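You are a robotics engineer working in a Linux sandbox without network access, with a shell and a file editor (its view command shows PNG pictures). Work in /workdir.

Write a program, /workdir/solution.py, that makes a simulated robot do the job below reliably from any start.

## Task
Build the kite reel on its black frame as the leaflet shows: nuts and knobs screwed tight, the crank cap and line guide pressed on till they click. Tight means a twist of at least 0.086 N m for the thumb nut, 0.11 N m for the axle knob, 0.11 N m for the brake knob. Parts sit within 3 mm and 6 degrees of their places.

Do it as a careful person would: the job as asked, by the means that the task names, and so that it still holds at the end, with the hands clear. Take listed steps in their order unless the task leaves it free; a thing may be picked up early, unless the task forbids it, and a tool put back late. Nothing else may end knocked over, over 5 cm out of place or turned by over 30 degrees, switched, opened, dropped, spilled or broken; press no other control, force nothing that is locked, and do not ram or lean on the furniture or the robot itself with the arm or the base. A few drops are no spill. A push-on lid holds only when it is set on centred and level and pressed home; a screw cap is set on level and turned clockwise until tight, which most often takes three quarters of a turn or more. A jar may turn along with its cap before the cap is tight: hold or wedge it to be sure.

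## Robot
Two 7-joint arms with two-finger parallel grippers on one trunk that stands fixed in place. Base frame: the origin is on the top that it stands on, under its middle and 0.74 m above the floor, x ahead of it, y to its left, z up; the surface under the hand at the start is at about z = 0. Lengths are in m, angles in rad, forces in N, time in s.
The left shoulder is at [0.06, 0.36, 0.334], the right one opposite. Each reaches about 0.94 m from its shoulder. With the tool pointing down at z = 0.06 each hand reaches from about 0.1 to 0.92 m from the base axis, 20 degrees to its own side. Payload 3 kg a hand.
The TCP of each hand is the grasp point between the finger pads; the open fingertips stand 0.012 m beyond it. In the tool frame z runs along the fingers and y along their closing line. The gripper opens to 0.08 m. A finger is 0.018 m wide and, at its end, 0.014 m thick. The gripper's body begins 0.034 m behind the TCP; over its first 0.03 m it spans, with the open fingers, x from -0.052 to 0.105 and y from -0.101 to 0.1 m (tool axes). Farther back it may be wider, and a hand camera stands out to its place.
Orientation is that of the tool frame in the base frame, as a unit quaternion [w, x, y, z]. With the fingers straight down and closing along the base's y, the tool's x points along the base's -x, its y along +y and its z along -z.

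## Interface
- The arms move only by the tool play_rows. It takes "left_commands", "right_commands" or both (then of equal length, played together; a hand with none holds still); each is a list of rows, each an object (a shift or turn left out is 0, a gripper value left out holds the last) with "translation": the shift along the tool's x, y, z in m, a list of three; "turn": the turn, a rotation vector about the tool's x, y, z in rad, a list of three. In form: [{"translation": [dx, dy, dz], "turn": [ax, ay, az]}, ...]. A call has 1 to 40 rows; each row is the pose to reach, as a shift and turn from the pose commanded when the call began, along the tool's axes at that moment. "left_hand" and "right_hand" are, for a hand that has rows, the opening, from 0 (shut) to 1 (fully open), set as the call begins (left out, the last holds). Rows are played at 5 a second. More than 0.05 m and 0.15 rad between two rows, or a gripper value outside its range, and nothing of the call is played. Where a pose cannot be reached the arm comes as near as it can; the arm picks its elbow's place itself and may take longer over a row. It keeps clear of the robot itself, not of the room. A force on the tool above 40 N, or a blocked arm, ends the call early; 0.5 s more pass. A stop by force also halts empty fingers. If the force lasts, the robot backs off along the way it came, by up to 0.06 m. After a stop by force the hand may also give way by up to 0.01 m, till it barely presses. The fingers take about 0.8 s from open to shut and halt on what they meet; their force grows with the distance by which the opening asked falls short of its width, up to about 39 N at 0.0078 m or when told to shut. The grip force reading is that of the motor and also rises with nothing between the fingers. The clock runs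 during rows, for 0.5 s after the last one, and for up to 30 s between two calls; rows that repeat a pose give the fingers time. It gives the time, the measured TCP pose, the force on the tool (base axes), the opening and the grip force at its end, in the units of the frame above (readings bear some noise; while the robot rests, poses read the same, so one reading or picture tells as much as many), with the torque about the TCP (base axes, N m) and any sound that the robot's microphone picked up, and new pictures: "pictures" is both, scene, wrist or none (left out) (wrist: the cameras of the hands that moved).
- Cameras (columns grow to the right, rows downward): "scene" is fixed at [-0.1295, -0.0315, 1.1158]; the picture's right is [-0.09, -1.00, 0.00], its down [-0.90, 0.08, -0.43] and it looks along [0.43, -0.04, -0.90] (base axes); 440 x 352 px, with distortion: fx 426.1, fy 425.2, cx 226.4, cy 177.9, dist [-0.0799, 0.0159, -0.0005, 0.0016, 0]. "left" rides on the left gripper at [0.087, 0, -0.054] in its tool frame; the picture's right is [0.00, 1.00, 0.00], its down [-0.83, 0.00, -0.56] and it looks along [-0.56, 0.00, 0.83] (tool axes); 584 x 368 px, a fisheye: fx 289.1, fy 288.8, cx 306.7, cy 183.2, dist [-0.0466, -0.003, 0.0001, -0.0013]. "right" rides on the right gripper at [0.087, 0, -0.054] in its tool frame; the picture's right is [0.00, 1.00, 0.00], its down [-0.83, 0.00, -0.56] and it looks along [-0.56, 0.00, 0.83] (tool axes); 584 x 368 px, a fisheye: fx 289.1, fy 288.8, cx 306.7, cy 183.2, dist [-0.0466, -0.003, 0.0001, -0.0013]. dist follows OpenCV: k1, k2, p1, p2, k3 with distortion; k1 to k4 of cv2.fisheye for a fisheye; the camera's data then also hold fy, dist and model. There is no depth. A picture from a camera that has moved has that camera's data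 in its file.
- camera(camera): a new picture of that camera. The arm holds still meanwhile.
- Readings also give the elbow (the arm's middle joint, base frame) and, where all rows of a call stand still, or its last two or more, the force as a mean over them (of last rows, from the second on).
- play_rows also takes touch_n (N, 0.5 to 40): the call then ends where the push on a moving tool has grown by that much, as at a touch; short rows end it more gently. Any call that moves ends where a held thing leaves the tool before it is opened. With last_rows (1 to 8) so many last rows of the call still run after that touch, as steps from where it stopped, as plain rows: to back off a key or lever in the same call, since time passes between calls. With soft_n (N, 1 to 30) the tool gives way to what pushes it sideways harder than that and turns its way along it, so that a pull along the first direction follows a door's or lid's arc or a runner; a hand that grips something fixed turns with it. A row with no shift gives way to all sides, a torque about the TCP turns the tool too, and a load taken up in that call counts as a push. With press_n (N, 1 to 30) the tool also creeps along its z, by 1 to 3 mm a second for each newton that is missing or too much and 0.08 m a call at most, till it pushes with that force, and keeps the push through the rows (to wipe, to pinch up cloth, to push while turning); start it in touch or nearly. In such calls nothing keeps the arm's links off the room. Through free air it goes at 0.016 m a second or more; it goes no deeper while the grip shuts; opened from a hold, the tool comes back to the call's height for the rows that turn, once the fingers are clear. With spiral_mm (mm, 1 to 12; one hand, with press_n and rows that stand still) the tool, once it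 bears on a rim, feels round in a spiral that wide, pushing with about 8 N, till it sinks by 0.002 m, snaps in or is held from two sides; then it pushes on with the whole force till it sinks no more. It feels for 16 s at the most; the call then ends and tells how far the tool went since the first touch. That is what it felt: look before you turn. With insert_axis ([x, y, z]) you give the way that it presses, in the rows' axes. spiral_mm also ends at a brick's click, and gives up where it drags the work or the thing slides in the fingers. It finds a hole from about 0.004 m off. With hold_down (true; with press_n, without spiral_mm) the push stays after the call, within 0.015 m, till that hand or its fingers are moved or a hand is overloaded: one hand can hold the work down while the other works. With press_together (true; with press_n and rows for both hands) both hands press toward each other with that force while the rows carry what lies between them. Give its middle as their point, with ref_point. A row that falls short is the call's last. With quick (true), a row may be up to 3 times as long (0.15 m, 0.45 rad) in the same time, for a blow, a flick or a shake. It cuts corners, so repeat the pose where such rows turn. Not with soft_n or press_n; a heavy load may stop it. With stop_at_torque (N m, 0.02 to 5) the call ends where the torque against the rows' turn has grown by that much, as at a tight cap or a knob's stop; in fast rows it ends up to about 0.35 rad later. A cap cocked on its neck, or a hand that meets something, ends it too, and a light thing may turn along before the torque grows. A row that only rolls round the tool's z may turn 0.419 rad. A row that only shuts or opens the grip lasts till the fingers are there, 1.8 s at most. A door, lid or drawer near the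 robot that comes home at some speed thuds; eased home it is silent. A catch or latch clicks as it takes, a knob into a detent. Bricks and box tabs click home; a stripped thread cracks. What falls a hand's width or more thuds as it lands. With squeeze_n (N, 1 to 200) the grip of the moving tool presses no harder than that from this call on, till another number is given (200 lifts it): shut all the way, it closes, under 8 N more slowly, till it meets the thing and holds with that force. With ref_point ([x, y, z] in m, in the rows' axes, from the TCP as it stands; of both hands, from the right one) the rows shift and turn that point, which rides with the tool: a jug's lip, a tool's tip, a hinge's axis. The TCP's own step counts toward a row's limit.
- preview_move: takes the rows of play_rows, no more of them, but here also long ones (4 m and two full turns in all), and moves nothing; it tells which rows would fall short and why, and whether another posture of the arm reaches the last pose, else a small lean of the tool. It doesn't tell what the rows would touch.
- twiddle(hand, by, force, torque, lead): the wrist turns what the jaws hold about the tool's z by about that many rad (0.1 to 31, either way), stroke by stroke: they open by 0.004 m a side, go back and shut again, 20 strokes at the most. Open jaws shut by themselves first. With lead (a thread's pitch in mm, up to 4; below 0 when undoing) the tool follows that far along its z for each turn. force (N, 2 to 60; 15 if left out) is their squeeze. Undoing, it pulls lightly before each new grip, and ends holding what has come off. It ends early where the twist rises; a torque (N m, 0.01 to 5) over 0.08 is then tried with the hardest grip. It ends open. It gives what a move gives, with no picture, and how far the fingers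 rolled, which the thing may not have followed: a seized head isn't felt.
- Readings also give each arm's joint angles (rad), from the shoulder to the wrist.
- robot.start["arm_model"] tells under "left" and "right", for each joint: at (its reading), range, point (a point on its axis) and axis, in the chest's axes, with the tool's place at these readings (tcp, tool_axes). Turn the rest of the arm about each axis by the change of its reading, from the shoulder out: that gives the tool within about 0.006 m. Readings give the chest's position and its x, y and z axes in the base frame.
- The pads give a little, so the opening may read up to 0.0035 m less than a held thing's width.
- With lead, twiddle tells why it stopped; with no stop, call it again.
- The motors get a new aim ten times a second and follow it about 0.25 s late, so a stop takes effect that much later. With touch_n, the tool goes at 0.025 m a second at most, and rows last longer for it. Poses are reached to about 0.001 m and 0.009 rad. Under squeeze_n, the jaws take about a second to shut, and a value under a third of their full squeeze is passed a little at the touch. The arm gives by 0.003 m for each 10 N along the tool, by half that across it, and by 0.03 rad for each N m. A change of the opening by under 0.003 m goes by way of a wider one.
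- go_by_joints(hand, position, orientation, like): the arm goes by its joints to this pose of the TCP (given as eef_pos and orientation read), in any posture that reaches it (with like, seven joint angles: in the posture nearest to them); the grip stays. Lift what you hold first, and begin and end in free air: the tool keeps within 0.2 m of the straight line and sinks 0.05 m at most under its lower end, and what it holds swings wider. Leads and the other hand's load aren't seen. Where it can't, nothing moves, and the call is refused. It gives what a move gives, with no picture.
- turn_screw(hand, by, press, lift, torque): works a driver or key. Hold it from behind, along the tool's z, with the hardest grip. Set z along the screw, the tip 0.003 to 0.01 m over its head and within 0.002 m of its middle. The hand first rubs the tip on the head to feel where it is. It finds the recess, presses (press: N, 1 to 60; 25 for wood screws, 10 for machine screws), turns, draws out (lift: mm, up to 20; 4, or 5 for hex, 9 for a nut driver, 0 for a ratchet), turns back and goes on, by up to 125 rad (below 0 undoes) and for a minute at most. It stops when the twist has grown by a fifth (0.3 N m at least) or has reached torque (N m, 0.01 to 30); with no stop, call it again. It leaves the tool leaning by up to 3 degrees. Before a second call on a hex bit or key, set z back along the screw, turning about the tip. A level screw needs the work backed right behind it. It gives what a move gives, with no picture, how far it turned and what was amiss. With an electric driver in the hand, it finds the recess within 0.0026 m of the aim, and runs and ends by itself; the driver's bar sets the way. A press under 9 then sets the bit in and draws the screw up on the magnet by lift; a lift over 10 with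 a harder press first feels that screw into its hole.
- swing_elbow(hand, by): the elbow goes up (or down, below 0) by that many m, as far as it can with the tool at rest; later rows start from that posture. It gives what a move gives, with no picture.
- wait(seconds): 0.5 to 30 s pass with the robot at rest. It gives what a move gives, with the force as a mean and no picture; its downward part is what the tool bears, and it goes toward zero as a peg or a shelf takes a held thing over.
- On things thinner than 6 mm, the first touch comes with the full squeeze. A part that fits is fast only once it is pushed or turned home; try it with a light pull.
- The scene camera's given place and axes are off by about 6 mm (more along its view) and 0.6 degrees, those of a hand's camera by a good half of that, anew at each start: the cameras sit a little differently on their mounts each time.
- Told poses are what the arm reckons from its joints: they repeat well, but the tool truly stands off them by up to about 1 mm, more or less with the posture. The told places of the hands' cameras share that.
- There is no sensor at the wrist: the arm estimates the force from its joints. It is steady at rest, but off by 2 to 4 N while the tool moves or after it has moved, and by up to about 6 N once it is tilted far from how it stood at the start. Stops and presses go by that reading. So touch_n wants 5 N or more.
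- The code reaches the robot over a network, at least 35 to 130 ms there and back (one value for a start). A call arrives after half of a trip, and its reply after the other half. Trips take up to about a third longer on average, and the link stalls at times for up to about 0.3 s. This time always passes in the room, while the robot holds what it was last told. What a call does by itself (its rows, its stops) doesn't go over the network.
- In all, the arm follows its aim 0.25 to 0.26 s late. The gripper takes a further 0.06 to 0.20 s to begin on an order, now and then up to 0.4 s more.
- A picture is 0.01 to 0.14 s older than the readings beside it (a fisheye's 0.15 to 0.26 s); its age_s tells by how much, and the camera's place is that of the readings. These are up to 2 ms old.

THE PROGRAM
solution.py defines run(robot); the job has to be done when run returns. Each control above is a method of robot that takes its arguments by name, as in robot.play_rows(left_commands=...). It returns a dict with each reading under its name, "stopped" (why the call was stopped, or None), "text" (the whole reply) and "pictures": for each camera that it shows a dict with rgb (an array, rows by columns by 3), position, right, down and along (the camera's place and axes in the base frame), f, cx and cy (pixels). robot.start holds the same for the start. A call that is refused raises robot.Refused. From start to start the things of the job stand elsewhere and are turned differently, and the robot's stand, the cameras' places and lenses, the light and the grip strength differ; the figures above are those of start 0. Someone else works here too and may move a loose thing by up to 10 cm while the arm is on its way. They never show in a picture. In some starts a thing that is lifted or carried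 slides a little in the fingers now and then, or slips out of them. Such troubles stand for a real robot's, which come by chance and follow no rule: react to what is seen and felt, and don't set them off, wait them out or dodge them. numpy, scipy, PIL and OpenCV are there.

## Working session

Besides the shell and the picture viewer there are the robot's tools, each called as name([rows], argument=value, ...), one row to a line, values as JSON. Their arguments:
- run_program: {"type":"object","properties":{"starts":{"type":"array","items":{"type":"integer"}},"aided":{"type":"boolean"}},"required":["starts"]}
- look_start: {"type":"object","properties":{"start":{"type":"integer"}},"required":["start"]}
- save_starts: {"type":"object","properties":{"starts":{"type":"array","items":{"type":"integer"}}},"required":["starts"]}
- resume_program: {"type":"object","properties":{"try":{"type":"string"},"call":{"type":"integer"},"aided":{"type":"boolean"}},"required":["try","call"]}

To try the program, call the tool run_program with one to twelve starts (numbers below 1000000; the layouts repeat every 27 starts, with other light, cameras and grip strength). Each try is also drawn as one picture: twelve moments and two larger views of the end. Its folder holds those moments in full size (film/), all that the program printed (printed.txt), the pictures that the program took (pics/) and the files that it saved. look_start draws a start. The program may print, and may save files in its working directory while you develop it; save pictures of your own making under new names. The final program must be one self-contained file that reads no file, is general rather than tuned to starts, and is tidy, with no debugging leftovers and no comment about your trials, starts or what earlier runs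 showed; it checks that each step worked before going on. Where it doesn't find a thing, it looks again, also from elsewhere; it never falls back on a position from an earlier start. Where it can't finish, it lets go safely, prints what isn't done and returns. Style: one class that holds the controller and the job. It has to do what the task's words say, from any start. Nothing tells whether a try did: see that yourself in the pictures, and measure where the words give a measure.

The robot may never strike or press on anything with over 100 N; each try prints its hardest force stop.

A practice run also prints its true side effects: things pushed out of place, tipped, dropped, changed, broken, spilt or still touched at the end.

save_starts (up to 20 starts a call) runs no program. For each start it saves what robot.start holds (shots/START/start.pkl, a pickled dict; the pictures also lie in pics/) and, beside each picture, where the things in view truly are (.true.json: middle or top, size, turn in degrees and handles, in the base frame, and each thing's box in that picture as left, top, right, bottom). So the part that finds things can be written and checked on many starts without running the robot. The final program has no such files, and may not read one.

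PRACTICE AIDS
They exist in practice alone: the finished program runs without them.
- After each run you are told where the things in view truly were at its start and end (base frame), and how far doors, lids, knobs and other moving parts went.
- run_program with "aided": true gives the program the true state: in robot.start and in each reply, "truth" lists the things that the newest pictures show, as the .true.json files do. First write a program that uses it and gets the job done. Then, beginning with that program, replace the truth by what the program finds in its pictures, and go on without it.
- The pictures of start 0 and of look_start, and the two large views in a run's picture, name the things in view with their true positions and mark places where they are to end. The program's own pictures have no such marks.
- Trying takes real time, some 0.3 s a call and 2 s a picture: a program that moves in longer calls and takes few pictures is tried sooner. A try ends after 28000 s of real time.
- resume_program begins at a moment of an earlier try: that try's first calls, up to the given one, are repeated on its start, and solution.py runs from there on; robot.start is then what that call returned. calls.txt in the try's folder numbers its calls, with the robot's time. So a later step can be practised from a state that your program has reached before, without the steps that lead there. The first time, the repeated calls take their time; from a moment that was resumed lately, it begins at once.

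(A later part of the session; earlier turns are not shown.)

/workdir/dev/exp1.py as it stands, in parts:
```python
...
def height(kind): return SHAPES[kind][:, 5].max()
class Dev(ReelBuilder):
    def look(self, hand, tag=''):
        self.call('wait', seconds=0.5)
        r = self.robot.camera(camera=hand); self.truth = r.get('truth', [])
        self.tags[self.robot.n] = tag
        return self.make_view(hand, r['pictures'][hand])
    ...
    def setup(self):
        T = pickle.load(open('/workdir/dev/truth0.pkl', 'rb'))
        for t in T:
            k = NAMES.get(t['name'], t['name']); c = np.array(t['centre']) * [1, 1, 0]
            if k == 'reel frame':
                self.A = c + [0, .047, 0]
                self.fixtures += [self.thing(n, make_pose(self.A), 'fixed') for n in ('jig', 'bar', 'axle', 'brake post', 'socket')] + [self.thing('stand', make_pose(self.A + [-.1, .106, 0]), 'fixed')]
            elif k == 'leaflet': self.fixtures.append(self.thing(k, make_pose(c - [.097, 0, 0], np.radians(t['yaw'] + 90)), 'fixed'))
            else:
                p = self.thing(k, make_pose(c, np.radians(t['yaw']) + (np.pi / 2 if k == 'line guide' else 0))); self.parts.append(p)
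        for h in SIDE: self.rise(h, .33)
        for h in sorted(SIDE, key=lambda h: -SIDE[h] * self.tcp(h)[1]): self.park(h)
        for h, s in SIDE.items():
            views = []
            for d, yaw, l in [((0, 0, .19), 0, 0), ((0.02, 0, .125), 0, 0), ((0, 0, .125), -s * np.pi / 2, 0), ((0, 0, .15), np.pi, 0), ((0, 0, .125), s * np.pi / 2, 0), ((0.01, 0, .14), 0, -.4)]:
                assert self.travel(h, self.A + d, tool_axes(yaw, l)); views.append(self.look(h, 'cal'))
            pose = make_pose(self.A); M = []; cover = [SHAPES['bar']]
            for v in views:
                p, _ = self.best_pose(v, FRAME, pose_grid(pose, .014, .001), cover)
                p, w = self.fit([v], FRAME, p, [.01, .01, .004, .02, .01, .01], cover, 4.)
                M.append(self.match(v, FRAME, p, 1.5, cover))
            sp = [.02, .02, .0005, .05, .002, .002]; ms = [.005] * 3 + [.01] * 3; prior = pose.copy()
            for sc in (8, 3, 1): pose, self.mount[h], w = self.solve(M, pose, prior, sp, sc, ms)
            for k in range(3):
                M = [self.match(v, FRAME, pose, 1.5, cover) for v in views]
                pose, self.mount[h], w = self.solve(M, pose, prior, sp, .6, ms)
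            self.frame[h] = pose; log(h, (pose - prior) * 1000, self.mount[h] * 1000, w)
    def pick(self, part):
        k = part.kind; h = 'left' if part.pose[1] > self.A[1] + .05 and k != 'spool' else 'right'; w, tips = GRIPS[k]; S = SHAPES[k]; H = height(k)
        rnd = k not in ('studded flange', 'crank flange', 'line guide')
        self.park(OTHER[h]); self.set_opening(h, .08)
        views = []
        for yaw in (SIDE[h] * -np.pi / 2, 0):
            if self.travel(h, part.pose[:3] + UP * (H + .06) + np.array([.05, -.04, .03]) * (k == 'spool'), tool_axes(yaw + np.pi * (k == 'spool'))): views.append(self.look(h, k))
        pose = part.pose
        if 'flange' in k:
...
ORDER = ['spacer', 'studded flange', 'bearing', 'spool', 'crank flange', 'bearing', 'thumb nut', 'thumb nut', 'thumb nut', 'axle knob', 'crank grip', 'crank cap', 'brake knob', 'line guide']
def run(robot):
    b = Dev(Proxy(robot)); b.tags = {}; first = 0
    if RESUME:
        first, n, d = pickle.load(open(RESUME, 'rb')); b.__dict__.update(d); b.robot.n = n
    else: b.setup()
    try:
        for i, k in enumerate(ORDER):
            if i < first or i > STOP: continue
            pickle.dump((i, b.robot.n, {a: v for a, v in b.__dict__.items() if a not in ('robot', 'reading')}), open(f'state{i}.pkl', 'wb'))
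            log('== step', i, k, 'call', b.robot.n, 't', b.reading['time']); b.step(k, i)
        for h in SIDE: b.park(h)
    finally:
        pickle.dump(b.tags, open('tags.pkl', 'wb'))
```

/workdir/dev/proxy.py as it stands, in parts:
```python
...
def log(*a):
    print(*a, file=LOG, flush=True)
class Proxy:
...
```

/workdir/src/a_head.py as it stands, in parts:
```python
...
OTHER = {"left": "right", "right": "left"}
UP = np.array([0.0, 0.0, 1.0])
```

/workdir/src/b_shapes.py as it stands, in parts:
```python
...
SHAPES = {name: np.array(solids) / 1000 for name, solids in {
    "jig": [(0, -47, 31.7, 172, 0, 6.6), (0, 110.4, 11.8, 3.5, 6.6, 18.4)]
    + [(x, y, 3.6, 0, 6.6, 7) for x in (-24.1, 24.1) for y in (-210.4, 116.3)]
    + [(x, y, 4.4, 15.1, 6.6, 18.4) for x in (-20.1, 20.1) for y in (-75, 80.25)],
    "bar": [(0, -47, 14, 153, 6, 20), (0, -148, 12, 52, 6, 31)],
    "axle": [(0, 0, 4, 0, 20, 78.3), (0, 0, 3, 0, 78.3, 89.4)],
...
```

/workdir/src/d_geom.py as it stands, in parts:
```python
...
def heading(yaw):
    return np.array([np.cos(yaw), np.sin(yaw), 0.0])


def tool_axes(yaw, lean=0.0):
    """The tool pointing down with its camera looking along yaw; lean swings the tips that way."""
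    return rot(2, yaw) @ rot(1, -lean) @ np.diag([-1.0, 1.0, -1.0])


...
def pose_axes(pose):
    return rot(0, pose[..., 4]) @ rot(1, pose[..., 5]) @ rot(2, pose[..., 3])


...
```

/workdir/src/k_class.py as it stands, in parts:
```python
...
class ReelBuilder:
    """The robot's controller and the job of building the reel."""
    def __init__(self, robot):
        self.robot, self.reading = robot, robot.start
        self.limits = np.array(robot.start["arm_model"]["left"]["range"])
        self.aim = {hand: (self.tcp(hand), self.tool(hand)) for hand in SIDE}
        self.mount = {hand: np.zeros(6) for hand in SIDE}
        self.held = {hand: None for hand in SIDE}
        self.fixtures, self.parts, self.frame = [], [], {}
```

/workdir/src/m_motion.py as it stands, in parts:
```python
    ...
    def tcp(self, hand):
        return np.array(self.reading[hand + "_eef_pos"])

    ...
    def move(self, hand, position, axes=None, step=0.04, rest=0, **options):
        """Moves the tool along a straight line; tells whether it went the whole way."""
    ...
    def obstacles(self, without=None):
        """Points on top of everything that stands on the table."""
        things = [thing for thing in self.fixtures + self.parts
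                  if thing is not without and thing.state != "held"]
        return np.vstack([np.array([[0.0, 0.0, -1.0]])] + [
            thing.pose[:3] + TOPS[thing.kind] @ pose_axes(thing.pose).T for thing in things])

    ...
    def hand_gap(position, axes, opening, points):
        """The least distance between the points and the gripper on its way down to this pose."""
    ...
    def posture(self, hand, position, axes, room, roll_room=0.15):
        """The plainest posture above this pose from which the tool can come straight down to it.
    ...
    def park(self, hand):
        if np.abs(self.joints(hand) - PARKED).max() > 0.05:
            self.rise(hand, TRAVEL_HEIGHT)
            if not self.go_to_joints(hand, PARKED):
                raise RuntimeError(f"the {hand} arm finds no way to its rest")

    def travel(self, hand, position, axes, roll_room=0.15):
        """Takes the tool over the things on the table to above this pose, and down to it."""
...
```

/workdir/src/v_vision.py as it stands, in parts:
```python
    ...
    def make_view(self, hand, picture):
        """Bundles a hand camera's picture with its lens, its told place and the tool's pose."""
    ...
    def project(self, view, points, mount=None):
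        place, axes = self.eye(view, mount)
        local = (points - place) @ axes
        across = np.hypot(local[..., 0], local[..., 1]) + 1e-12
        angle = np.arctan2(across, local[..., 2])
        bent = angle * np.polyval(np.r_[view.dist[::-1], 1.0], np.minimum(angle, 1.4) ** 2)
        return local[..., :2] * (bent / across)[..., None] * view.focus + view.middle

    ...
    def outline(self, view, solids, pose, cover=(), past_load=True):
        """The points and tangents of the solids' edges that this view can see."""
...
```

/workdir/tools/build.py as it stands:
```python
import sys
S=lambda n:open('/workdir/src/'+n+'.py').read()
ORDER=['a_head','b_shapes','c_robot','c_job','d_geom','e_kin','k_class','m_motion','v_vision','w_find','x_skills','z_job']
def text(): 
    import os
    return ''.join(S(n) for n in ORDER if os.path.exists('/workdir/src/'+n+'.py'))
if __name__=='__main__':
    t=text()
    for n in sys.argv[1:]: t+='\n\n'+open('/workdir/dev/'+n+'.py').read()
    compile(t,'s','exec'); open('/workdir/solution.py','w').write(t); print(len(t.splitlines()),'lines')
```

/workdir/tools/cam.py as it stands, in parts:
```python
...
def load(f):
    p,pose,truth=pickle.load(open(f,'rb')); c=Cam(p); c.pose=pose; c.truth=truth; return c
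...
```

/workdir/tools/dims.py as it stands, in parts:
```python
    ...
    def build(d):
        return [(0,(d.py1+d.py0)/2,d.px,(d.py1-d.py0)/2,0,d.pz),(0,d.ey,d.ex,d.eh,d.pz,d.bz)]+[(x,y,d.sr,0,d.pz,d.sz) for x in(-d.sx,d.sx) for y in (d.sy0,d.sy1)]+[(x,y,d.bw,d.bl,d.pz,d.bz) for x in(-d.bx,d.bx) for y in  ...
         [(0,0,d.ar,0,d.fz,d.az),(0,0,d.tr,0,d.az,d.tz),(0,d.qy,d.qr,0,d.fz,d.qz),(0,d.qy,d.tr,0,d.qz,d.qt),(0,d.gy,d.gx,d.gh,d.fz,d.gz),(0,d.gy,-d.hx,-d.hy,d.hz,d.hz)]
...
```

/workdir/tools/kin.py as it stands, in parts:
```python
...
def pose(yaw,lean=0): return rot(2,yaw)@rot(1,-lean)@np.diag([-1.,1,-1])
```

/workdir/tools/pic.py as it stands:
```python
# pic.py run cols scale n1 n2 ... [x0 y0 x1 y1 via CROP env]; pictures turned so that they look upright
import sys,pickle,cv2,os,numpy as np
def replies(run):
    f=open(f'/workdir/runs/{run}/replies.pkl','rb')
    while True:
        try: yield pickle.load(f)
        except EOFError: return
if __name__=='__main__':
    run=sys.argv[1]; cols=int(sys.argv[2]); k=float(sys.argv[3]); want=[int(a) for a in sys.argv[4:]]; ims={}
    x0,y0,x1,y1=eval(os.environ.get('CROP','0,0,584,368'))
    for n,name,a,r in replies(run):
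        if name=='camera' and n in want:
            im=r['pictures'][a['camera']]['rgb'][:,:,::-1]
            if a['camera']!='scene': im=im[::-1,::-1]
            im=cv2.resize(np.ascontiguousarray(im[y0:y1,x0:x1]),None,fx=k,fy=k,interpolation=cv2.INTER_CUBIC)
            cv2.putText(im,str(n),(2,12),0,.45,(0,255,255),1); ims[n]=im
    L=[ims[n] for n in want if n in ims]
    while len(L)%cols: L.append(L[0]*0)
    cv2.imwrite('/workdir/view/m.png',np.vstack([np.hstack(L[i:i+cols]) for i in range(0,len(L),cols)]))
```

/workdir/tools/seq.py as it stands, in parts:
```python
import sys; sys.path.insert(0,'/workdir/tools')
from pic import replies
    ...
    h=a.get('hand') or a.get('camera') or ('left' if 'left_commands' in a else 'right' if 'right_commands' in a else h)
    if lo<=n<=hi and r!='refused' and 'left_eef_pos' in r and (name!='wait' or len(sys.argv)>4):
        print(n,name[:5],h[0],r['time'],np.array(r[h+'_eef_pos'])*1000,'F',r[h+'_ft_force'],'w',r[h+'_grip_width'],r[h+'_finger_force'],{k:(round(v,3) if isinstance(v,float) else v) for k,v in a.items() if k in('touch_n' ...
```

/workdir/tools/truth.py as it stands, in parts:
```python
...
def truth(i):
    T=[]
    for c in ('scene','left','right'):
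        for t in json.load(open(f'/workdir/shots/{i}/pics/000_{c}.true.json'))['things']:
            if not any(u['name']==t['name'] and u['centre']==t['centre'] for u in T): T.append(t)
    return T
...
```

```bash
cd /workdir && cd tools && python3 -c "
from truth import truth
import pickle
D={}
for i in range(40):
    s=pickle.load(open(f'/workdir/shots/{i}/start.pkl','rb')); D[tuple(s['pictures']['scene']['position'])]=(i,truth(i))
pickle.dump(D,open('/workdir/dev/truths.pkl','wb')); print(len(D))" && cd .. && python3 - <<'E'
t=open('dev/exp1.py').read()
a=t.index("    def pick(self"); 
t=t[:a].replace("T = pickle.load(open('/workdir/dev/truth0.pkl', 'rb'))","T = pickle.load(open('/workdir/dev/truths.pkl', 'rb'))[tuple(self.robot.start['pictures']['scene']['position'])][1]")
t+='''
def run(robot):
    b = Dev(Proxy(robot)); b.tags = {}; b.setup()
    done = set()
    for h in ('right', 'left'):
      b.park(OTHER[h])
      for part in b.parts:
        if (part.pose[1] > 0) != (h == 'left') or part.kind in done: continue
        H = height(part.kind); room = cKDTree(b.obstacles()); pts = b.obstacles(); n = 0
        for yaw in np.arange(-1.5, 2) * np.pi / 2:
            R = tool_axes(yaw); c = part.pose[:3]
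            for p in (c + heading(yaw) * .04 + UP * (H + .065), c + UP * (H + .03), c - heading(yaw) * .015 + UP * max(H - .002, .022)):
                f = b.posture(h, p, R, room)
                if not f or f[1] > 2.5 or b.hand_gap(p, R, .08, pts) < .005: continue
                if np.abs(b.aim[h][1] - R).max() < .05 and np.linalg.norm((b.tcp(h) - p)[:2]) < .06:
                    b.move(h, np.r_[p[:2], b.tcp(h)[2]], R); ok = b.move(h, p, R, touch_n=10)
                else: ok = b.travel(h, p, R)
                if ok: b.look(h, (part.kind, part.pose)); n += 1
        log(part.kind, h, n)
        if n >= 6: done.add(part.kind)
    pickle.dump((b.tags, b.mount, b.frame), open('tags.pkl', 'wb'))
'''
open('dev/collect.py','w').write(t)
E
python3 tools/build.py proxy collect
```

```text
40
693 lines
```

run_program(starts=[0,4,7], aided=true)

```text
start 0: the program ran to its end; ended at 638 s after 498 calls; force stops 0; side effects: none; picture: runs/018_start0/film.png
truly, at the start (base frame, m): reel spacer middle [0.451, -0.102, 0.005], turned -179.0 degrees; studded flange middle [0.429, 0.158, 0.022], turned -86.0 degrees; line spool middle [0.254, 0.297, 0.013], turned -49.0 degrees; crank flange middle [0.42, -0.374, 0.023], turned 40.0 degrees; ball bearing middle [0.445, 0.366, 0.004], turned -153.0 degrees; ball bearing middle [0.497, -0.064, 0.004], turned 21.0 degrees; crank grip middle [0.244, -0.064, 0.017], turned -37.0 degrees; thumb nut middle [0.25, -0.182, 0.009], turned 112.0 degrees; thumb nut middle [0.408, -0.221, 0.009], turned -7.0 degrees; thumb nut middle [0.409, -0.514, 0.009], turned -22.0 degrees; axle knob middle [0.527, -0.573, 0.01], turned -166.0 degrees; brake knob middle [0.332, -0.597, 0.011], turned -93.0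 degrees; crank cap middle [0.224, 0.156, 0.006], turned 74.0 degrees; line guide middle [0.228, -0.108, 0.02], turned 159.0 degrees; leaflet middle [0.646, -0.096, 0.133], turned -90.0 degrees; reel frame middle [0.335, -0.107, 0.048], turned -90.0 degrees
truly, at the end (base frame, m): reel spacer middle [0.451, -0.102, 0.005], turned -179.0 degrees; studded flange middle [0.429, 0.159, 0.022], turned -86.0 degrees; line spool middle [0.254, 0.297, 0.013], turned -49.0 degrees; crank flange middle [0.42, -0.374, 0.023], turned 40.0 degrees; ball bearing middle [0.445, 0.366, 0.004], turned -153.0 degrees; ball bearing middle [0.497, -0.064, 0.004], turned 21.0 degrees; crank grip middle [0.244, -0.064, 0.017], turned -37.0 degrees; thumb nut middle [0.25, -0.182, 0.009], turned 112.0 degrees; thumb nut middle [0.429, -0.284, 0.009], turned -17.0 degrees; thumb nut middle [0.409, -0.514, 0.009], turned -22.0 degrees; axle knob middle [0.527, -0.573, 0.01], turned -166.0 degrees; brake knob middle [0.332, -0.597, 0.011], turned -93.0 degrees; crank cap middle [0.224, 0.156, 0.006], turned 74.0 degrees; line guide middle [0.228, -0.108, 0.02], turned 159.0 degrees; reel frame middle [0.335, -0.107, 0.048], turned -90.0 degrees; leaflet middle [0.646, -0.096, 0.133], turned -90.0 degrees

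start 4: the program ran to its end; ended at 502 s after 368 calls; force stops 0; side effects: none; picture: runs/018_start4/film.png
truly, at the start (base frame, m): reel spacer middle [0.191, -0.079, 0.005], turned 128.0 degrees; studded flange middle [0.316, 0.179, 0.022], turned -81.0 degrees; line spool middle [0.49, 0.372, 0.013], turned -144.0 degrees; crank flange middle [0.324, -0.402, 0.023], turned 96.0 degrees; ball bearing middle [0.237, -0.138, 0.004], turned 20.0 degrees; ball bearing middle [0.126, -0.189, 0.004], turned -100.0 degrees; crank grip middle [0.245, -0.057, 0.017], turned -71.0 degrees; thumb nut middle [0.166, -0.162, 0.009], turned -163.0 degrees; thumb nut middle [0.402, -0.284, 0.009], turned 123.0 degrees; thumb nut middle [0.232, -0.204, 0.009], turned 32.0 degrees; axle knob middle [0.216, -0.288, 0.01], turned -16.0 degrees; brake knob middle [0.614, -0.445, 0.011], turned -8.0 degrees; crank cap middle [0.177, -0.034, 0.006], turned 146.0 degrees; line guide middle [0.219, 0.311, 0.02], turned 7.0 degrees; leaflet middle [0.59, 0.03, 0.133], turned -93.0 degrees; reel frame middle [0.335, -0.107, 0.048], turned -90.0 degrees
truly, at the end (base frame, m): reel spacer middle [0.191, -0.079, 0.005], turned 128.0 degrees; studded flange middle [0.316, 0.179, 0.022], turned -81.0 degrees; line spool middle [0.49, 0.372, 0.013], turned -144.0 degrees; crank flange middle [0.324, -0.402, 0.023], turned 96.0 degrees; ball bearing middle [0.149, -0.129, 0.004], turned 21.0 degrees; ball bearing middle [0.126, -0.189, 0.004], turned -100.0 degrees; crank grip middle [0.245, -0.057, 0.017], turned -71.0 degrees; thumb nut middle [0.166, -0.162, 0.009], turned -163.0 degrees; thumb nut middle [0.402, -0.284, 0.009], turned 123.0 degrees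; thumb nut middle [0.232, -0.204, 0.009], turned 32.0 degrees; axle knob middle [0.216, -0.288, 0.01], turned -16.0 degrees; brake knob middle [0.614, -0.445, 0.011], turned -8.0 degrees; crank cap middle [0.177, -0.034, 0.006], turned 146.0 degrees; line guide middle [0.219, 0.311, 0.02], turned 7.0 degrees; leaflet middle [0.59, 0.03, 0.133], turned -93.0 degrees

start 7: the program crashed; ended at 263 s after 203 calls; force stops 0; side effects: none; picture: runs/018_start7/film.png
truly, at the start (base frame, m): studded flange middle [0.377, 0.118, 0.022], turned 100.0 degrees; line spool middle [0.329, 0.352, 0.013], turned -153.0 degrees; crank flange middle [0.592, -0.393, 0.023], turned -112.0 degrees; ball bearing middle [0.262, -0.155, 0.004], turned -171.0 degrees; ball bearing middle [0.241, -0.212, 0.004], turned 58.0 degrees; crank grip middle [0.206, -0.072, 0.017], turned 38.0 degrees; thumb nut middle [0.399, -0.169, 0.009], turned 159.0 degrees; thumb nut middle [0.165, -0.283, 0.009], turned -161.0 degrees; thumb nut middle [0.411, -0.461, 0.009], turned 124.0 degrees; axle knob middle [0.343, -0.611, 0.01], turned 66.0 degrees; brake knob middle [0.264, -0.384, 0.011], turned 5.0 degrees; line guide middle [0.456, -0.047, 0.02], turned -180.0 degrees; leaflet middle [0.603, -0.029, 0.133], turned -92.0 degrees; reel frame middle [0.335, -0.157, 0.048], turned -90.0 degrees
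truly, at the end (base frame, m): reel spacer middle [0.164, 0.056, 0.005], turned -42.0 degrees; studded flange middle [0.377, 0.118, 0.022], turned 100.0 degrees; line spool middle [0.329, 0.352, 0.013], turned -153.0 degrees; crank flange middle [0.621, -0.338, 0.023], turned -113.0 degrees; ball bearing middle [0.262, -0.155, 0.004], turned -171.0 degrees; ball bearing middle [0.241, -0.212, 0.004], turned 58.0 degrees; crank grip middle [0.206, -0.072, 0.017], turned 38.0 degrees; thumb nut middle [0.399, -0.169, 0.009], turned 159.0 degrees; thumb nut middle [0.165, -0.283, 0.009], turned -161.0 degrees; thumb nut middle [0.411, -0.461, 0.009], turned 124.0 degrees; axle knob middle [0.343, -0.611, 0.01], turned 66.0 degrees; brake knob middle [0.264, -0.384, 0.011], turned 5.0 degrees; crank cap middle [0.28, 0.229, 0.006], turned -91.0 degrees; line guide middle [0.456, -0.047, 0.02], turned -180.0 degrees; reel frame middle [0.335, -0.157, 0.048], turned -90.0 degrees
Traceback (most recent call last):
  File "solution.py", line 678, in run
    b.park(OTHER[h])
    ~~~~~~^^^^^^^^^^
  File "solution.py", line 442, in park
    raise RuntimeError(f"the {hand} arm finds no way to its rest")
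RuntimeError: the right arm finds no way to its rest
```

```bash
cd /workdir && cat > tools/off.py <<'E'
# offline: rebuild views from a run's replies with the current sources
import sys,pickle,cv2,numpy as np
sys.path.insert(0,'/workdir/tools')
import build
from pic import replies
np.set_printoptions(precision=2,suppress=True,linewidth=170)
exec(compile(build.text(),'sol','exec'))
def load(run,want=None):
    b=None; V={}
    for n,name,a,r in replies(run):
        if r=='refused': continue
        if name=='start':
            st=r if 'arm_model' in r else dict(r,arm_model=pickle.load(open('/workdir/shots/0/start.pkl','rb'))['arm_model'])
            b=ReelBuilder(SimpleNamespace(start=st))
        if 'left_eef_pos' in r: b.reading=r
        if name=='camera' and a['camera']!='scene' and (want is None or want(n)):
            V[n]=b.make_view(a['camera'],r['pictures'][a['camera']]); V[n].truth=r.get('truth'); V[n].n=n
    return b,V
def draw(b,v,solids,pose,cover=(),k=3,size=None,past_load=True,dots=True):
    P,T=b.outline(v,solids,pose,cover,past_load); uv=b.project(v,pose[:3]+P@pose_axes(pose).T)
    im=cv2.resize(np.clip(v.image,0,255).astype(np.uint8)[:,:,::-1],None,fx=k,fy=k,interpolation=cv2.INTER_CUBIC)
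    q=((uv+.5)*k-.5).round().astype(int)
    if dots:
        for x,y in q: im[y:y+1+(k>3),x:x+1+(k>3)]=(0,255,0)
    if size:
        c=(q.min(0)+q.max(0))/2 if len(q) else np.array([292,184])*k
        im=cv2.getRectSubPix(im,size,tuple(map(float,np.round(c))))
    return im[::-1,::-1].copy()
def sheet(L,cols,f='/workdir/view/m.png'):
    L=list(L)
    while len(L)%cols: L.append(L[0]*0)
    cv2.imwrite(f,np.vstack([np.hstack(L[i:i+cols]) for i in range(0,len(L),cols)]))
E
cat runs/018_start0/log.txt runs/018_start4/log.txt | cut -c1-100 | tr '\n' ';'; python3 - <<'E'
import sys; sys.path.insert(0,'/workdir/tools')
from off import *
tags,mount,frame=pickle.load(open('/workdir/runs/018_start0/tags.pkl','rb'))
b,V=load('018_start0'); b.mount=mount; L=[]
for k in ('spacer','bearing','thumb nut','axle knob','crank grip','crank cap','brake knob','line guide'):
    c=[(V[n].tcp[2],n,t[1]) for n,t in tags.items() if t!='cal' and t[0]==k and not (k=='thumb nut' and t[1][1]>-.3)]
    if not c: c=[(V[n].tcp[2],n,t[1]) for n,t in tags.items() if t!='cal' and t[0]==k]
    c.sort(key=lambda x:x[0]); _,n,p=c[0]
    V[n].image=(V[n].image/255)**.6*255
    L.append(draw(b,V[n],SHAPES[k],p,k=3 if k in('brake knob','line guide','crank grip','axle knob') else 4,size=(330,400),dots=False))
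sheet(L,4)
E
```

```text
left [-0.15 -0.28  0.08 -2.15 -1.38 -0.79] [-2.86 -0.19  0.28  2.81  6.68  3.12] 0.7705829925933311;right [ 0.47 -1.08 -0.4   0.37 -1.36 -1.57] [ 0.76  0.65  5.18  1.69  7.73 -5.49] 0.7059044423530098;   #74 play_rows {'touch_n': 10} [ 451.2 -101.9   39.9] F [0.7, -1.1, 2.0] T [0.17, -0.01, 0.27] w 0;   #78 play_rows {'touch_n': 10} [461.2 -91.   22.1] F [0.4, -0.4, 1.1] T [0.05, 0.11, 0.03] w 0.079;   #87 play_rows {'touch_n': 10} [ 451.  -102.    40.1] F [0.7, -0.4, 1.5] T [0.12, 0.06, 0.17] w 0.;   #96 play_rows {'touch_n': 10} [ 450.9 -102.2   39.7] F [-0.4, -1.6, 1.9] T [0.19, 0.04, 0.12] w 0;   #100 play_rows {'touch_n': 10} [ 440.2 -112.7   22.3] F [0.9, -1.9, 2.4] T [0.29, 0.18, 0.22] w 0;   #109 play_rows {'touch_n': 10} [ 451.1 -101.8   39.8] F [-0.3, -1.3, 0.9] T [0.14, 0.13, 0.2] w 0;spacer right 10;   #119 play_rows {'touch_n': 10} [ 420.2 -374.1   75.7] F [0.2, -0.7, 1.6] T [0.16, 0.02, -0.01] w ;   #123 play_rows {'touch_n': 10} [ 430.8 -363.5   44. ] F [0.5, -0.8, 1.9] T [0.26, 0.01, 0.07] w 0;   #132 play_rows {'touch_n': 10} [ 420.  -374.    76.3] F [-0.3, -0.9, 1.8] T [0.15, -0.09, 0.0] w ;   #136 play_rows {'touch_n': 10} [ 409.5 -363.3   43.9] F [0.6, -1.1, 1.7] T [0.15, 0.09, 0.24] w 0;   #145 play_rows {'touch_n': 10} [ 420.3 -374.6   75.9] F [0.7, -0.5, 1.3] T [0.05, 0.22, 0.21] w 0;   #149 play_rows {'touch_n': 10} [ 409.  -385.    57.4] F [0.1, -1.0, 1.5] T [0.13, 0.07, 0.06] w 0;   #156 play_rows {'touch_n': 10} [ 420.4 -373.7   75.6] F [0.0, -1.2, 0.9] T [0.21, 0.01, 0.26] w 0;crank flange right 10;bearing right 2;   #175 play_rows {'touch_n': 10} [244.4 -64.1  64.3] F [-0.1, -1.4, 0.8] T [0.23, 0.05, 0.27] w 0.0;   #179 play_rows {'touch_n': 10} [254.5 -53.7  32.1] F [0.1, -0.7, 1.6] T [0.12, 0.18, 0.09] w 0.07;   #188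 play_rows {'touch_n': 10} [243.8 -63.6  63.8] F [0.3, -1.9, 1.6] T [0.26, 0.11, 0.19] w 0.07;   #192 play_rows {'touch_n': 10} [233.4 -53.7  31.9] F [-0.2, -2.0, 1.6] T [0.14, -0.01, 0.09] w 0.;   #201 play_rows {'touch_n': 10} [243.9 -64.   64.2] F [-0.1, -0.7, 0.5] T [0.1, 0.23, 0.16] w 0.07;   #205 play_rows {'touch_n': 10} [233.3 -75.4  31.5] F [0.5, -0.8, 1.9] T [0.21, 0.12, 0.23] w 0.07;   #214 play_rows {'touch_n': 10} [244.3 -63.7  63.5] F [-0.2, -1.0, 1.3] T [0.12, -0.06, 0.14] w 0.;crank grip right 11;thumb nut right 1;   #234 play_rows {'touch_n': 10} [ 408.1 -221.1   46.9] F [-0.4, -2.2, 0.6] T [0.18, -0.05, 0.16] w;   #248 play_rows {'touch_n': 10} [ 407.8 -221.3   47. ] F [0.2, -1.0, 2.0] T [0.21, 0.05, 0.05] w 0;   #252 play_rows {'touch_n': 10} [ 418.3 -231.5   21.6] F [-1.0, -1.1, 0.7] T [0.17, -0.13, 0.09] w;thumb nut right 7;   #261 play_rows {'touch_n': 10} [ 527.2 -573.4   49.5] F [-0.5, -1.6, 1.4] T [0.17, 0.01, 0.18] w ;   #265 play_rows {'touch_n': 10} [ 537.3 -562.    21.9] F [-0.9, -1.5, 0.6] T [0.19, -0.1, 0.17] w ;   #274 play_rows {'touch_n': 10} [ 527.6 -572.7   50.4] F [0.2, -0.8, 0.6] T [0.11, 0.1, 0.1] w 0.0;   #278 play_rows {'touch_n': 10} [ 516.5 -562.1   21.9] F [-0.6, -1.6, 0.6] T [0.23, -0.1, 0.17] w ;   #287 play_rows {'touch_n': 10} [ 527.3 -573.2   50.1] F [0.4, -1.1, 1.1] T [0.17, 0.09, 0.15] w 0;   #291 play_rows {'touch_n': 10} [ 516.6 -584.    21.9] F [-0.2, -0.4, 2.0] T [0.14, 0.08, 0.09] w ;   #300 play_rows {'touch_n': 10} [ 527.  -573.    50.1] F [-1.0, -1.2, 1.1] T [0.08, -0.03, 0.12] w;   #304 play_rows {'touch_n': 10} [ 537.7 -584.    22.2] F [-1.6, -1.7, 1.3] T [0.18, -0.11, 0.21] w;axle knob right 12;   #313 play_rows {'touch_n': 10} [ 331.8 -596.8   52. ] F [0.1, -0.8, 0.9] T [0.13, 0.12, 0.24] w 0;   #317 play_rows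 {'touch_n': 10} [ 342.6 -586.4   22.2] F [-0.2, -1.3, 1.0] T [0.23, 0.09, 0.17] w ;   #326 play_rows {'touch_n': 10} [ 331.7 -596.7   51.9] F [0.4, -1.5, 0.6] T [0.17, 0.09, 0.22] w 0;   #330 play_rows {'touch_n': 10} [ 321.3 -586.4   22.2] F [-0.9, -2.2, 1.0] T [0.19, -0.06, 0.18] w;   #339 play_rows {'touch_n': 10} [ 331.7 -596.9   52. ] F [0.6, -2.2, 1.1] T [0.39, 0.12, 0.15] w 0;   #343 play_rows {'touch_n': 10} [ 321.1 -607.5   22. ] F [0.6, -0.7, 0.5] T [0.16, 0.08, 0.24] w 0;   #352 play_rows {'touch_n': 10} [ 331.8 -596.8   51.5] F [1.1, -0.7, 0.2] T [0.09, 0.18, 0.21] w 0;   #356 play_rows {'touch_n': 10} [ 342.5 -607.4   22.1] F [-0.6, -0.5, -0.1] T [0.15, -0.04, 0.13] ;brake knob right 12;   #366 play_rows {'touch_n': 10} [239.1 -97.2  37.4] F [0.3, -1.0, 1.3] T [0.16, 0.11, 0.23] w 0.07;   #381 play_rows {'touch_n': 10} [ 228.3 -108.1   70.4] F [0.0, -1.3, 1.4] T [0.26, 0.0, 0.15] w 0.;   #390 play_rows {'touch_n': 10} [ 227.8 -108.3   70.3] F [0.1, -1.2, 0.7] T [0.17, -0.03, 0.32] w ;line guide right 7;   #402 play_rows {'touch_n': 10} [429.3 158.   74.2] F [-0.7, -0.9, 4.3] T [0.06, -0.1, -0.01] w 0.;   #411 play_rows {'touch_n': 10} [428.8 158.   74.5] F [1.6, 0.6, 2.4] T [-0.26, 0.23, -0.02] w 0.0;   #420 play_rows {'touch_n': 10} [429.1 158.2  74.1] F [-0.3, 0.3, 2.8] T [0.02, -0.07, -0.03] w 0.;   #424 play_rows {'touch_n': 10} [418.6 147.7  42.5] F [0.7, -1.1, 3.3] T [0.12, 0.16, 0.04] w 0.07;   #433 play_rows {'touch_n': 10} [429.4 158.   73.8] F [0.6, -0.4, 2.9] T [0.0, -0.01, -0.13] w 0.0;   #437 play_rows {'touch_n': 10} [439.6 147.4  41.9] F [3.0, 0.6, 4.4] T [-0.2, 0.33, -0.04] w 0.07;studded flange left 10;spool left 0;   #446 play_rows {'touch_n': 10} [445. 366.  37.] F [0.4, -0.7, 2.6] T [0.01, -0.01, -0.02] w 0.079;   #450 play_rows {'touch_n':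 10} [455.4 376.8  22.2] F [2.4, 1.5, 2.9] T [-0.25, 0.23, -0.15] w 0.0;   #459 play_rows {'touch_n': 10} [445.1 366.2  37.3] F [1.5, -0.8, 2.0] T [0.09, 0.2, -0.13] w 0.07;   #463 play_rows {'touch_n': 10} [434.4 376.2  22.6] F [1.7, -0.5, 2.3] T [-0.04, 0.2, -0.03] w 0.0;   #472 play_rows {'touch_n': 10} [445.  365.9  37. ] F [3.1, 0.2, 1.9] T [0.01, 0.4, -0.05] w 0.079;   #476 play_rows {'touch_n': 10} [435.  355.5  22.4] F [-0.9, 0.0, 2.9] T [-0.09, -0.16, -0.06] w 0;   #485 play_rows {'touch_n': 10} [445.5 366.1  37.2] F [1.7, 0.9, 1.5] T [-0.12, 0.25, -0.02] w 0.0;   #489 play_rows {'touch_n': 10} [455.8 355.4  22. ] F [2.4, -1.5, 3.7] T [0.23, 0.32, -0.07] w 0.0;bearing left 12;crank cap left 1;left [ 0.29  0.82  0.31 -0.72  0.93  1.29] [-1.93 -1.98 -1.06 -1.79 -1.21 -0.55] 0.7474039462701204;right [-1.23  0.67 -0.47  0.91  1.13 -0.  ] [  1.76   1.13   2.35  -4.77  -1.8  -10.79] 0.7734045716;   #84 play_rows {'touch_n': 10} [190.8 -79.   39.6] F [0.5, 1.2, -1.1] T [-0.05, -0.22, -0.14] w 0.;spacer right 5;crank flange right 1;bearing right 1;bearing right 0;   #110 play_rows {'touch_n': 10} [244.6 -57.4  63.7] F [0.1, -0.2, 1.1] T [0.01, -0.08, -0.05] w 0.;   #114 play_rows {'touch_n': 10} [255.8 -46.1  31.4] F [0.2, -1.3, -1.4] T [0.29, -0.02, -0.06] w 0;   #123 play_rows {'touch_n': 10} [244.6 -57.1  64.2] F [0.6, -0.2, 0.2] T [0.18, -0.08, 0.0] w 0.08;   #127 play_rows {'touch_n': 10} [234.4 -46.5  31.3] F [0.2, -0.5, 0.0] T [0.2, -0.15, 0.01] w 0.08;   #136 play_rows {'touch_n': 10} [244.7 -57.   64.4] F [-0.8, -1.7, -0.5] T [0.2, -0.07, -0.08] w 0;   #140 play_rows {'touch_n': 10} [234.4 -68.2  31.8] F [0.3, -1.3, -1.0] T [0.13, -0.1, -0.05] w 0.;   #149 play_rows {'touch_n': 10} [244.8 -57.1  63.8] F [-0.6, 0.1, 0.6] T [0.07, -0.19, -0.17] w 0.;crank grip right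 11;thumb nut right 0;   #158 play_rows {'touch_n': 10} [ 402.4 -283.6   47.3] F [-1.4, -1.0, -0.5] T [0.15, -0.19, -0.1] ;   #167 play_rows {'touch_n': 10} [ 401.6 -284.2   46.9] F [0.3, -0.4, -0.2] T [0.17, -0.07, -0.18] ;   #171 play_rows {'touch_n': 10} [ 391.3 -273.4   22.1] F [0.8, -0.8, -0.8] T [0.32, 0.09, -0.1] w ;   #180 play_rows {'touch_n': 10} [ 401.6 -284.1   47.1] F [0.5, 0.1, 0.1] T [0.33, -0.18, -0.22] w ;   #189 play_rows {'touch_n': 10} [ 402.1 -284.5   46.8] F [0.6, -0.3, 0.2] T [0.09, 0.02, -0.12] w ;   #193 play_rows {'touch_n': 10} [ 412.3 -294.9   21.4] F [0.9, 0.8, 1.2] T [-0.1, 0.1, -0.1] w 0.0;thumb nut right 10;axle knob right 0;   #202 play_rows {'touch_n': 10} [ 613.9 -445.    51.9] F [1.0, -1.1, 0.0] T [0.11, -0.13, -0.04] w;   #206 play_rows {'touch_n': 10} [ 624.6 -434.6   21.8] F [0.6, -0.6, 0.2] T [0.2, -0.04, -0.19] w ;   #215 play_rows {'touch_n': 10} [ 613.9 -444.9   52.2] F [-0.9, 0.5, -0.4] T [0.0, -0.21, -0.13] w;   #219 play_rows {'touch_n': 10} [ 603.3 -434.7   22. ] F [-0.6, -0.8, 0.1] T [0.1, -0.2, 0.05] w 0;   #228 play_rows {'touch_n': 10} [ 614.2 -445.    51.9] F [0.0, -1.6, -0.3] T [0.21, -0.1, -0.11] w;   #232 play_rows {'touch_n': 10} [ 603.6 -456.2   22.1] F [-1.0, -0.7, -0.2] T [0.2, -0.29, -0.05] ;   #241 play_rows {'touch_n': 10} [ 613.8 -445.3   52.5] F [-0.4, 0.6, 0.8] T [0.13, -0.12, -0.05] w;   #245 play_rows {'touch_n': 10} [ 624.9 -455.8   21.6] F [-0.1, 0.2, 0.5] T [-0.03, -0.06, -0.21] ;brake knob right 12;   #260 play_rows {'touch_n': 10} [176.7 -34.   42. ] F [0.5, -1.8, 0.3] T [0.25, -0.12, 0.07] w 0.0;   #264 play_rows {'touch_n': 10} [166.4 -23.6  21.8] F [0.4, -0.4, -0.6] T [0.24, -0.09, -0.11] w 0;   #273 play_rows {'touch_n': 10} [177.  -34.2  41.6] F [-0.6, -0.1, -0.9] T [0.2, -0.27, -0.09] w 0;   #282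 play_rows {'touch_n': 10} [177.2 -34.1  41.5] F [0.7, 0.3, 1.0] T [0.25, 0.02, -0.12] w 0.08;   #286 play_rows {'touch_n': 10} [187.5 -44.9  22. ] F [0.1, 1.0, -0.4] T [0.02, -0.07, -0.2] w 0.0;crank cap right 9;   #298 play_rows {'touch_n': 10} [315.9 179.3  74. ] F [0.4, 0.2, -0.2] T [0.07, 0.18, 0.15] w 0.08;   #307 play_rows {'touch_n': 10} [316.  179.2  73.7] F [1.0, -0.3, -0.4] T [0.11, 0.21, 0.23] w 0.0;   #316 play_rows {'touch_n': 10} [315.9 179.4  73.9] F [-0.4, 0.1, 1.6] T [0.13, 0.05, 0.12] w 0.08;   #320 play_rows {'touch_n': 10} [305.6 168.6  41.6] F [1.0, -1.3, -1.3] T [0.3, 0.39, 0.03] w 0.08;   #329 play_rows {'touch_n': 10} [326.5 168.6  41.6] F [1.7, 0.1, 0.3] T [0.09, 0.43, 0.05] w 0.080;studded flange left 9;   #338 play_rows {'touch_n': 10} [490.1 372.2  55.8] F [-0.1, -1.2, 0.0] T [0.1, 0.14, 0.13] w 0.08;   #347 play_rows {'touch_n': 10} [490.1 372.2  56.1] F [1.6, -0.9, -1.2] T [0.12, 0.3, 0.04] w 0.08;   #356 play_rows {'touch_n': 10} [490.4 372.2  55.7] F [1.5, 0.1, -0.1] T [0.13, 0.26, 0.05] w 0.08;   #366 play_rows {'touch_n': 10} [490.4 372.2  56.5] F [0.8, -0.5, -0.6] T [0.29, 0.29, 0.13] w 0.0;spool left 8;line guide left 0;
```

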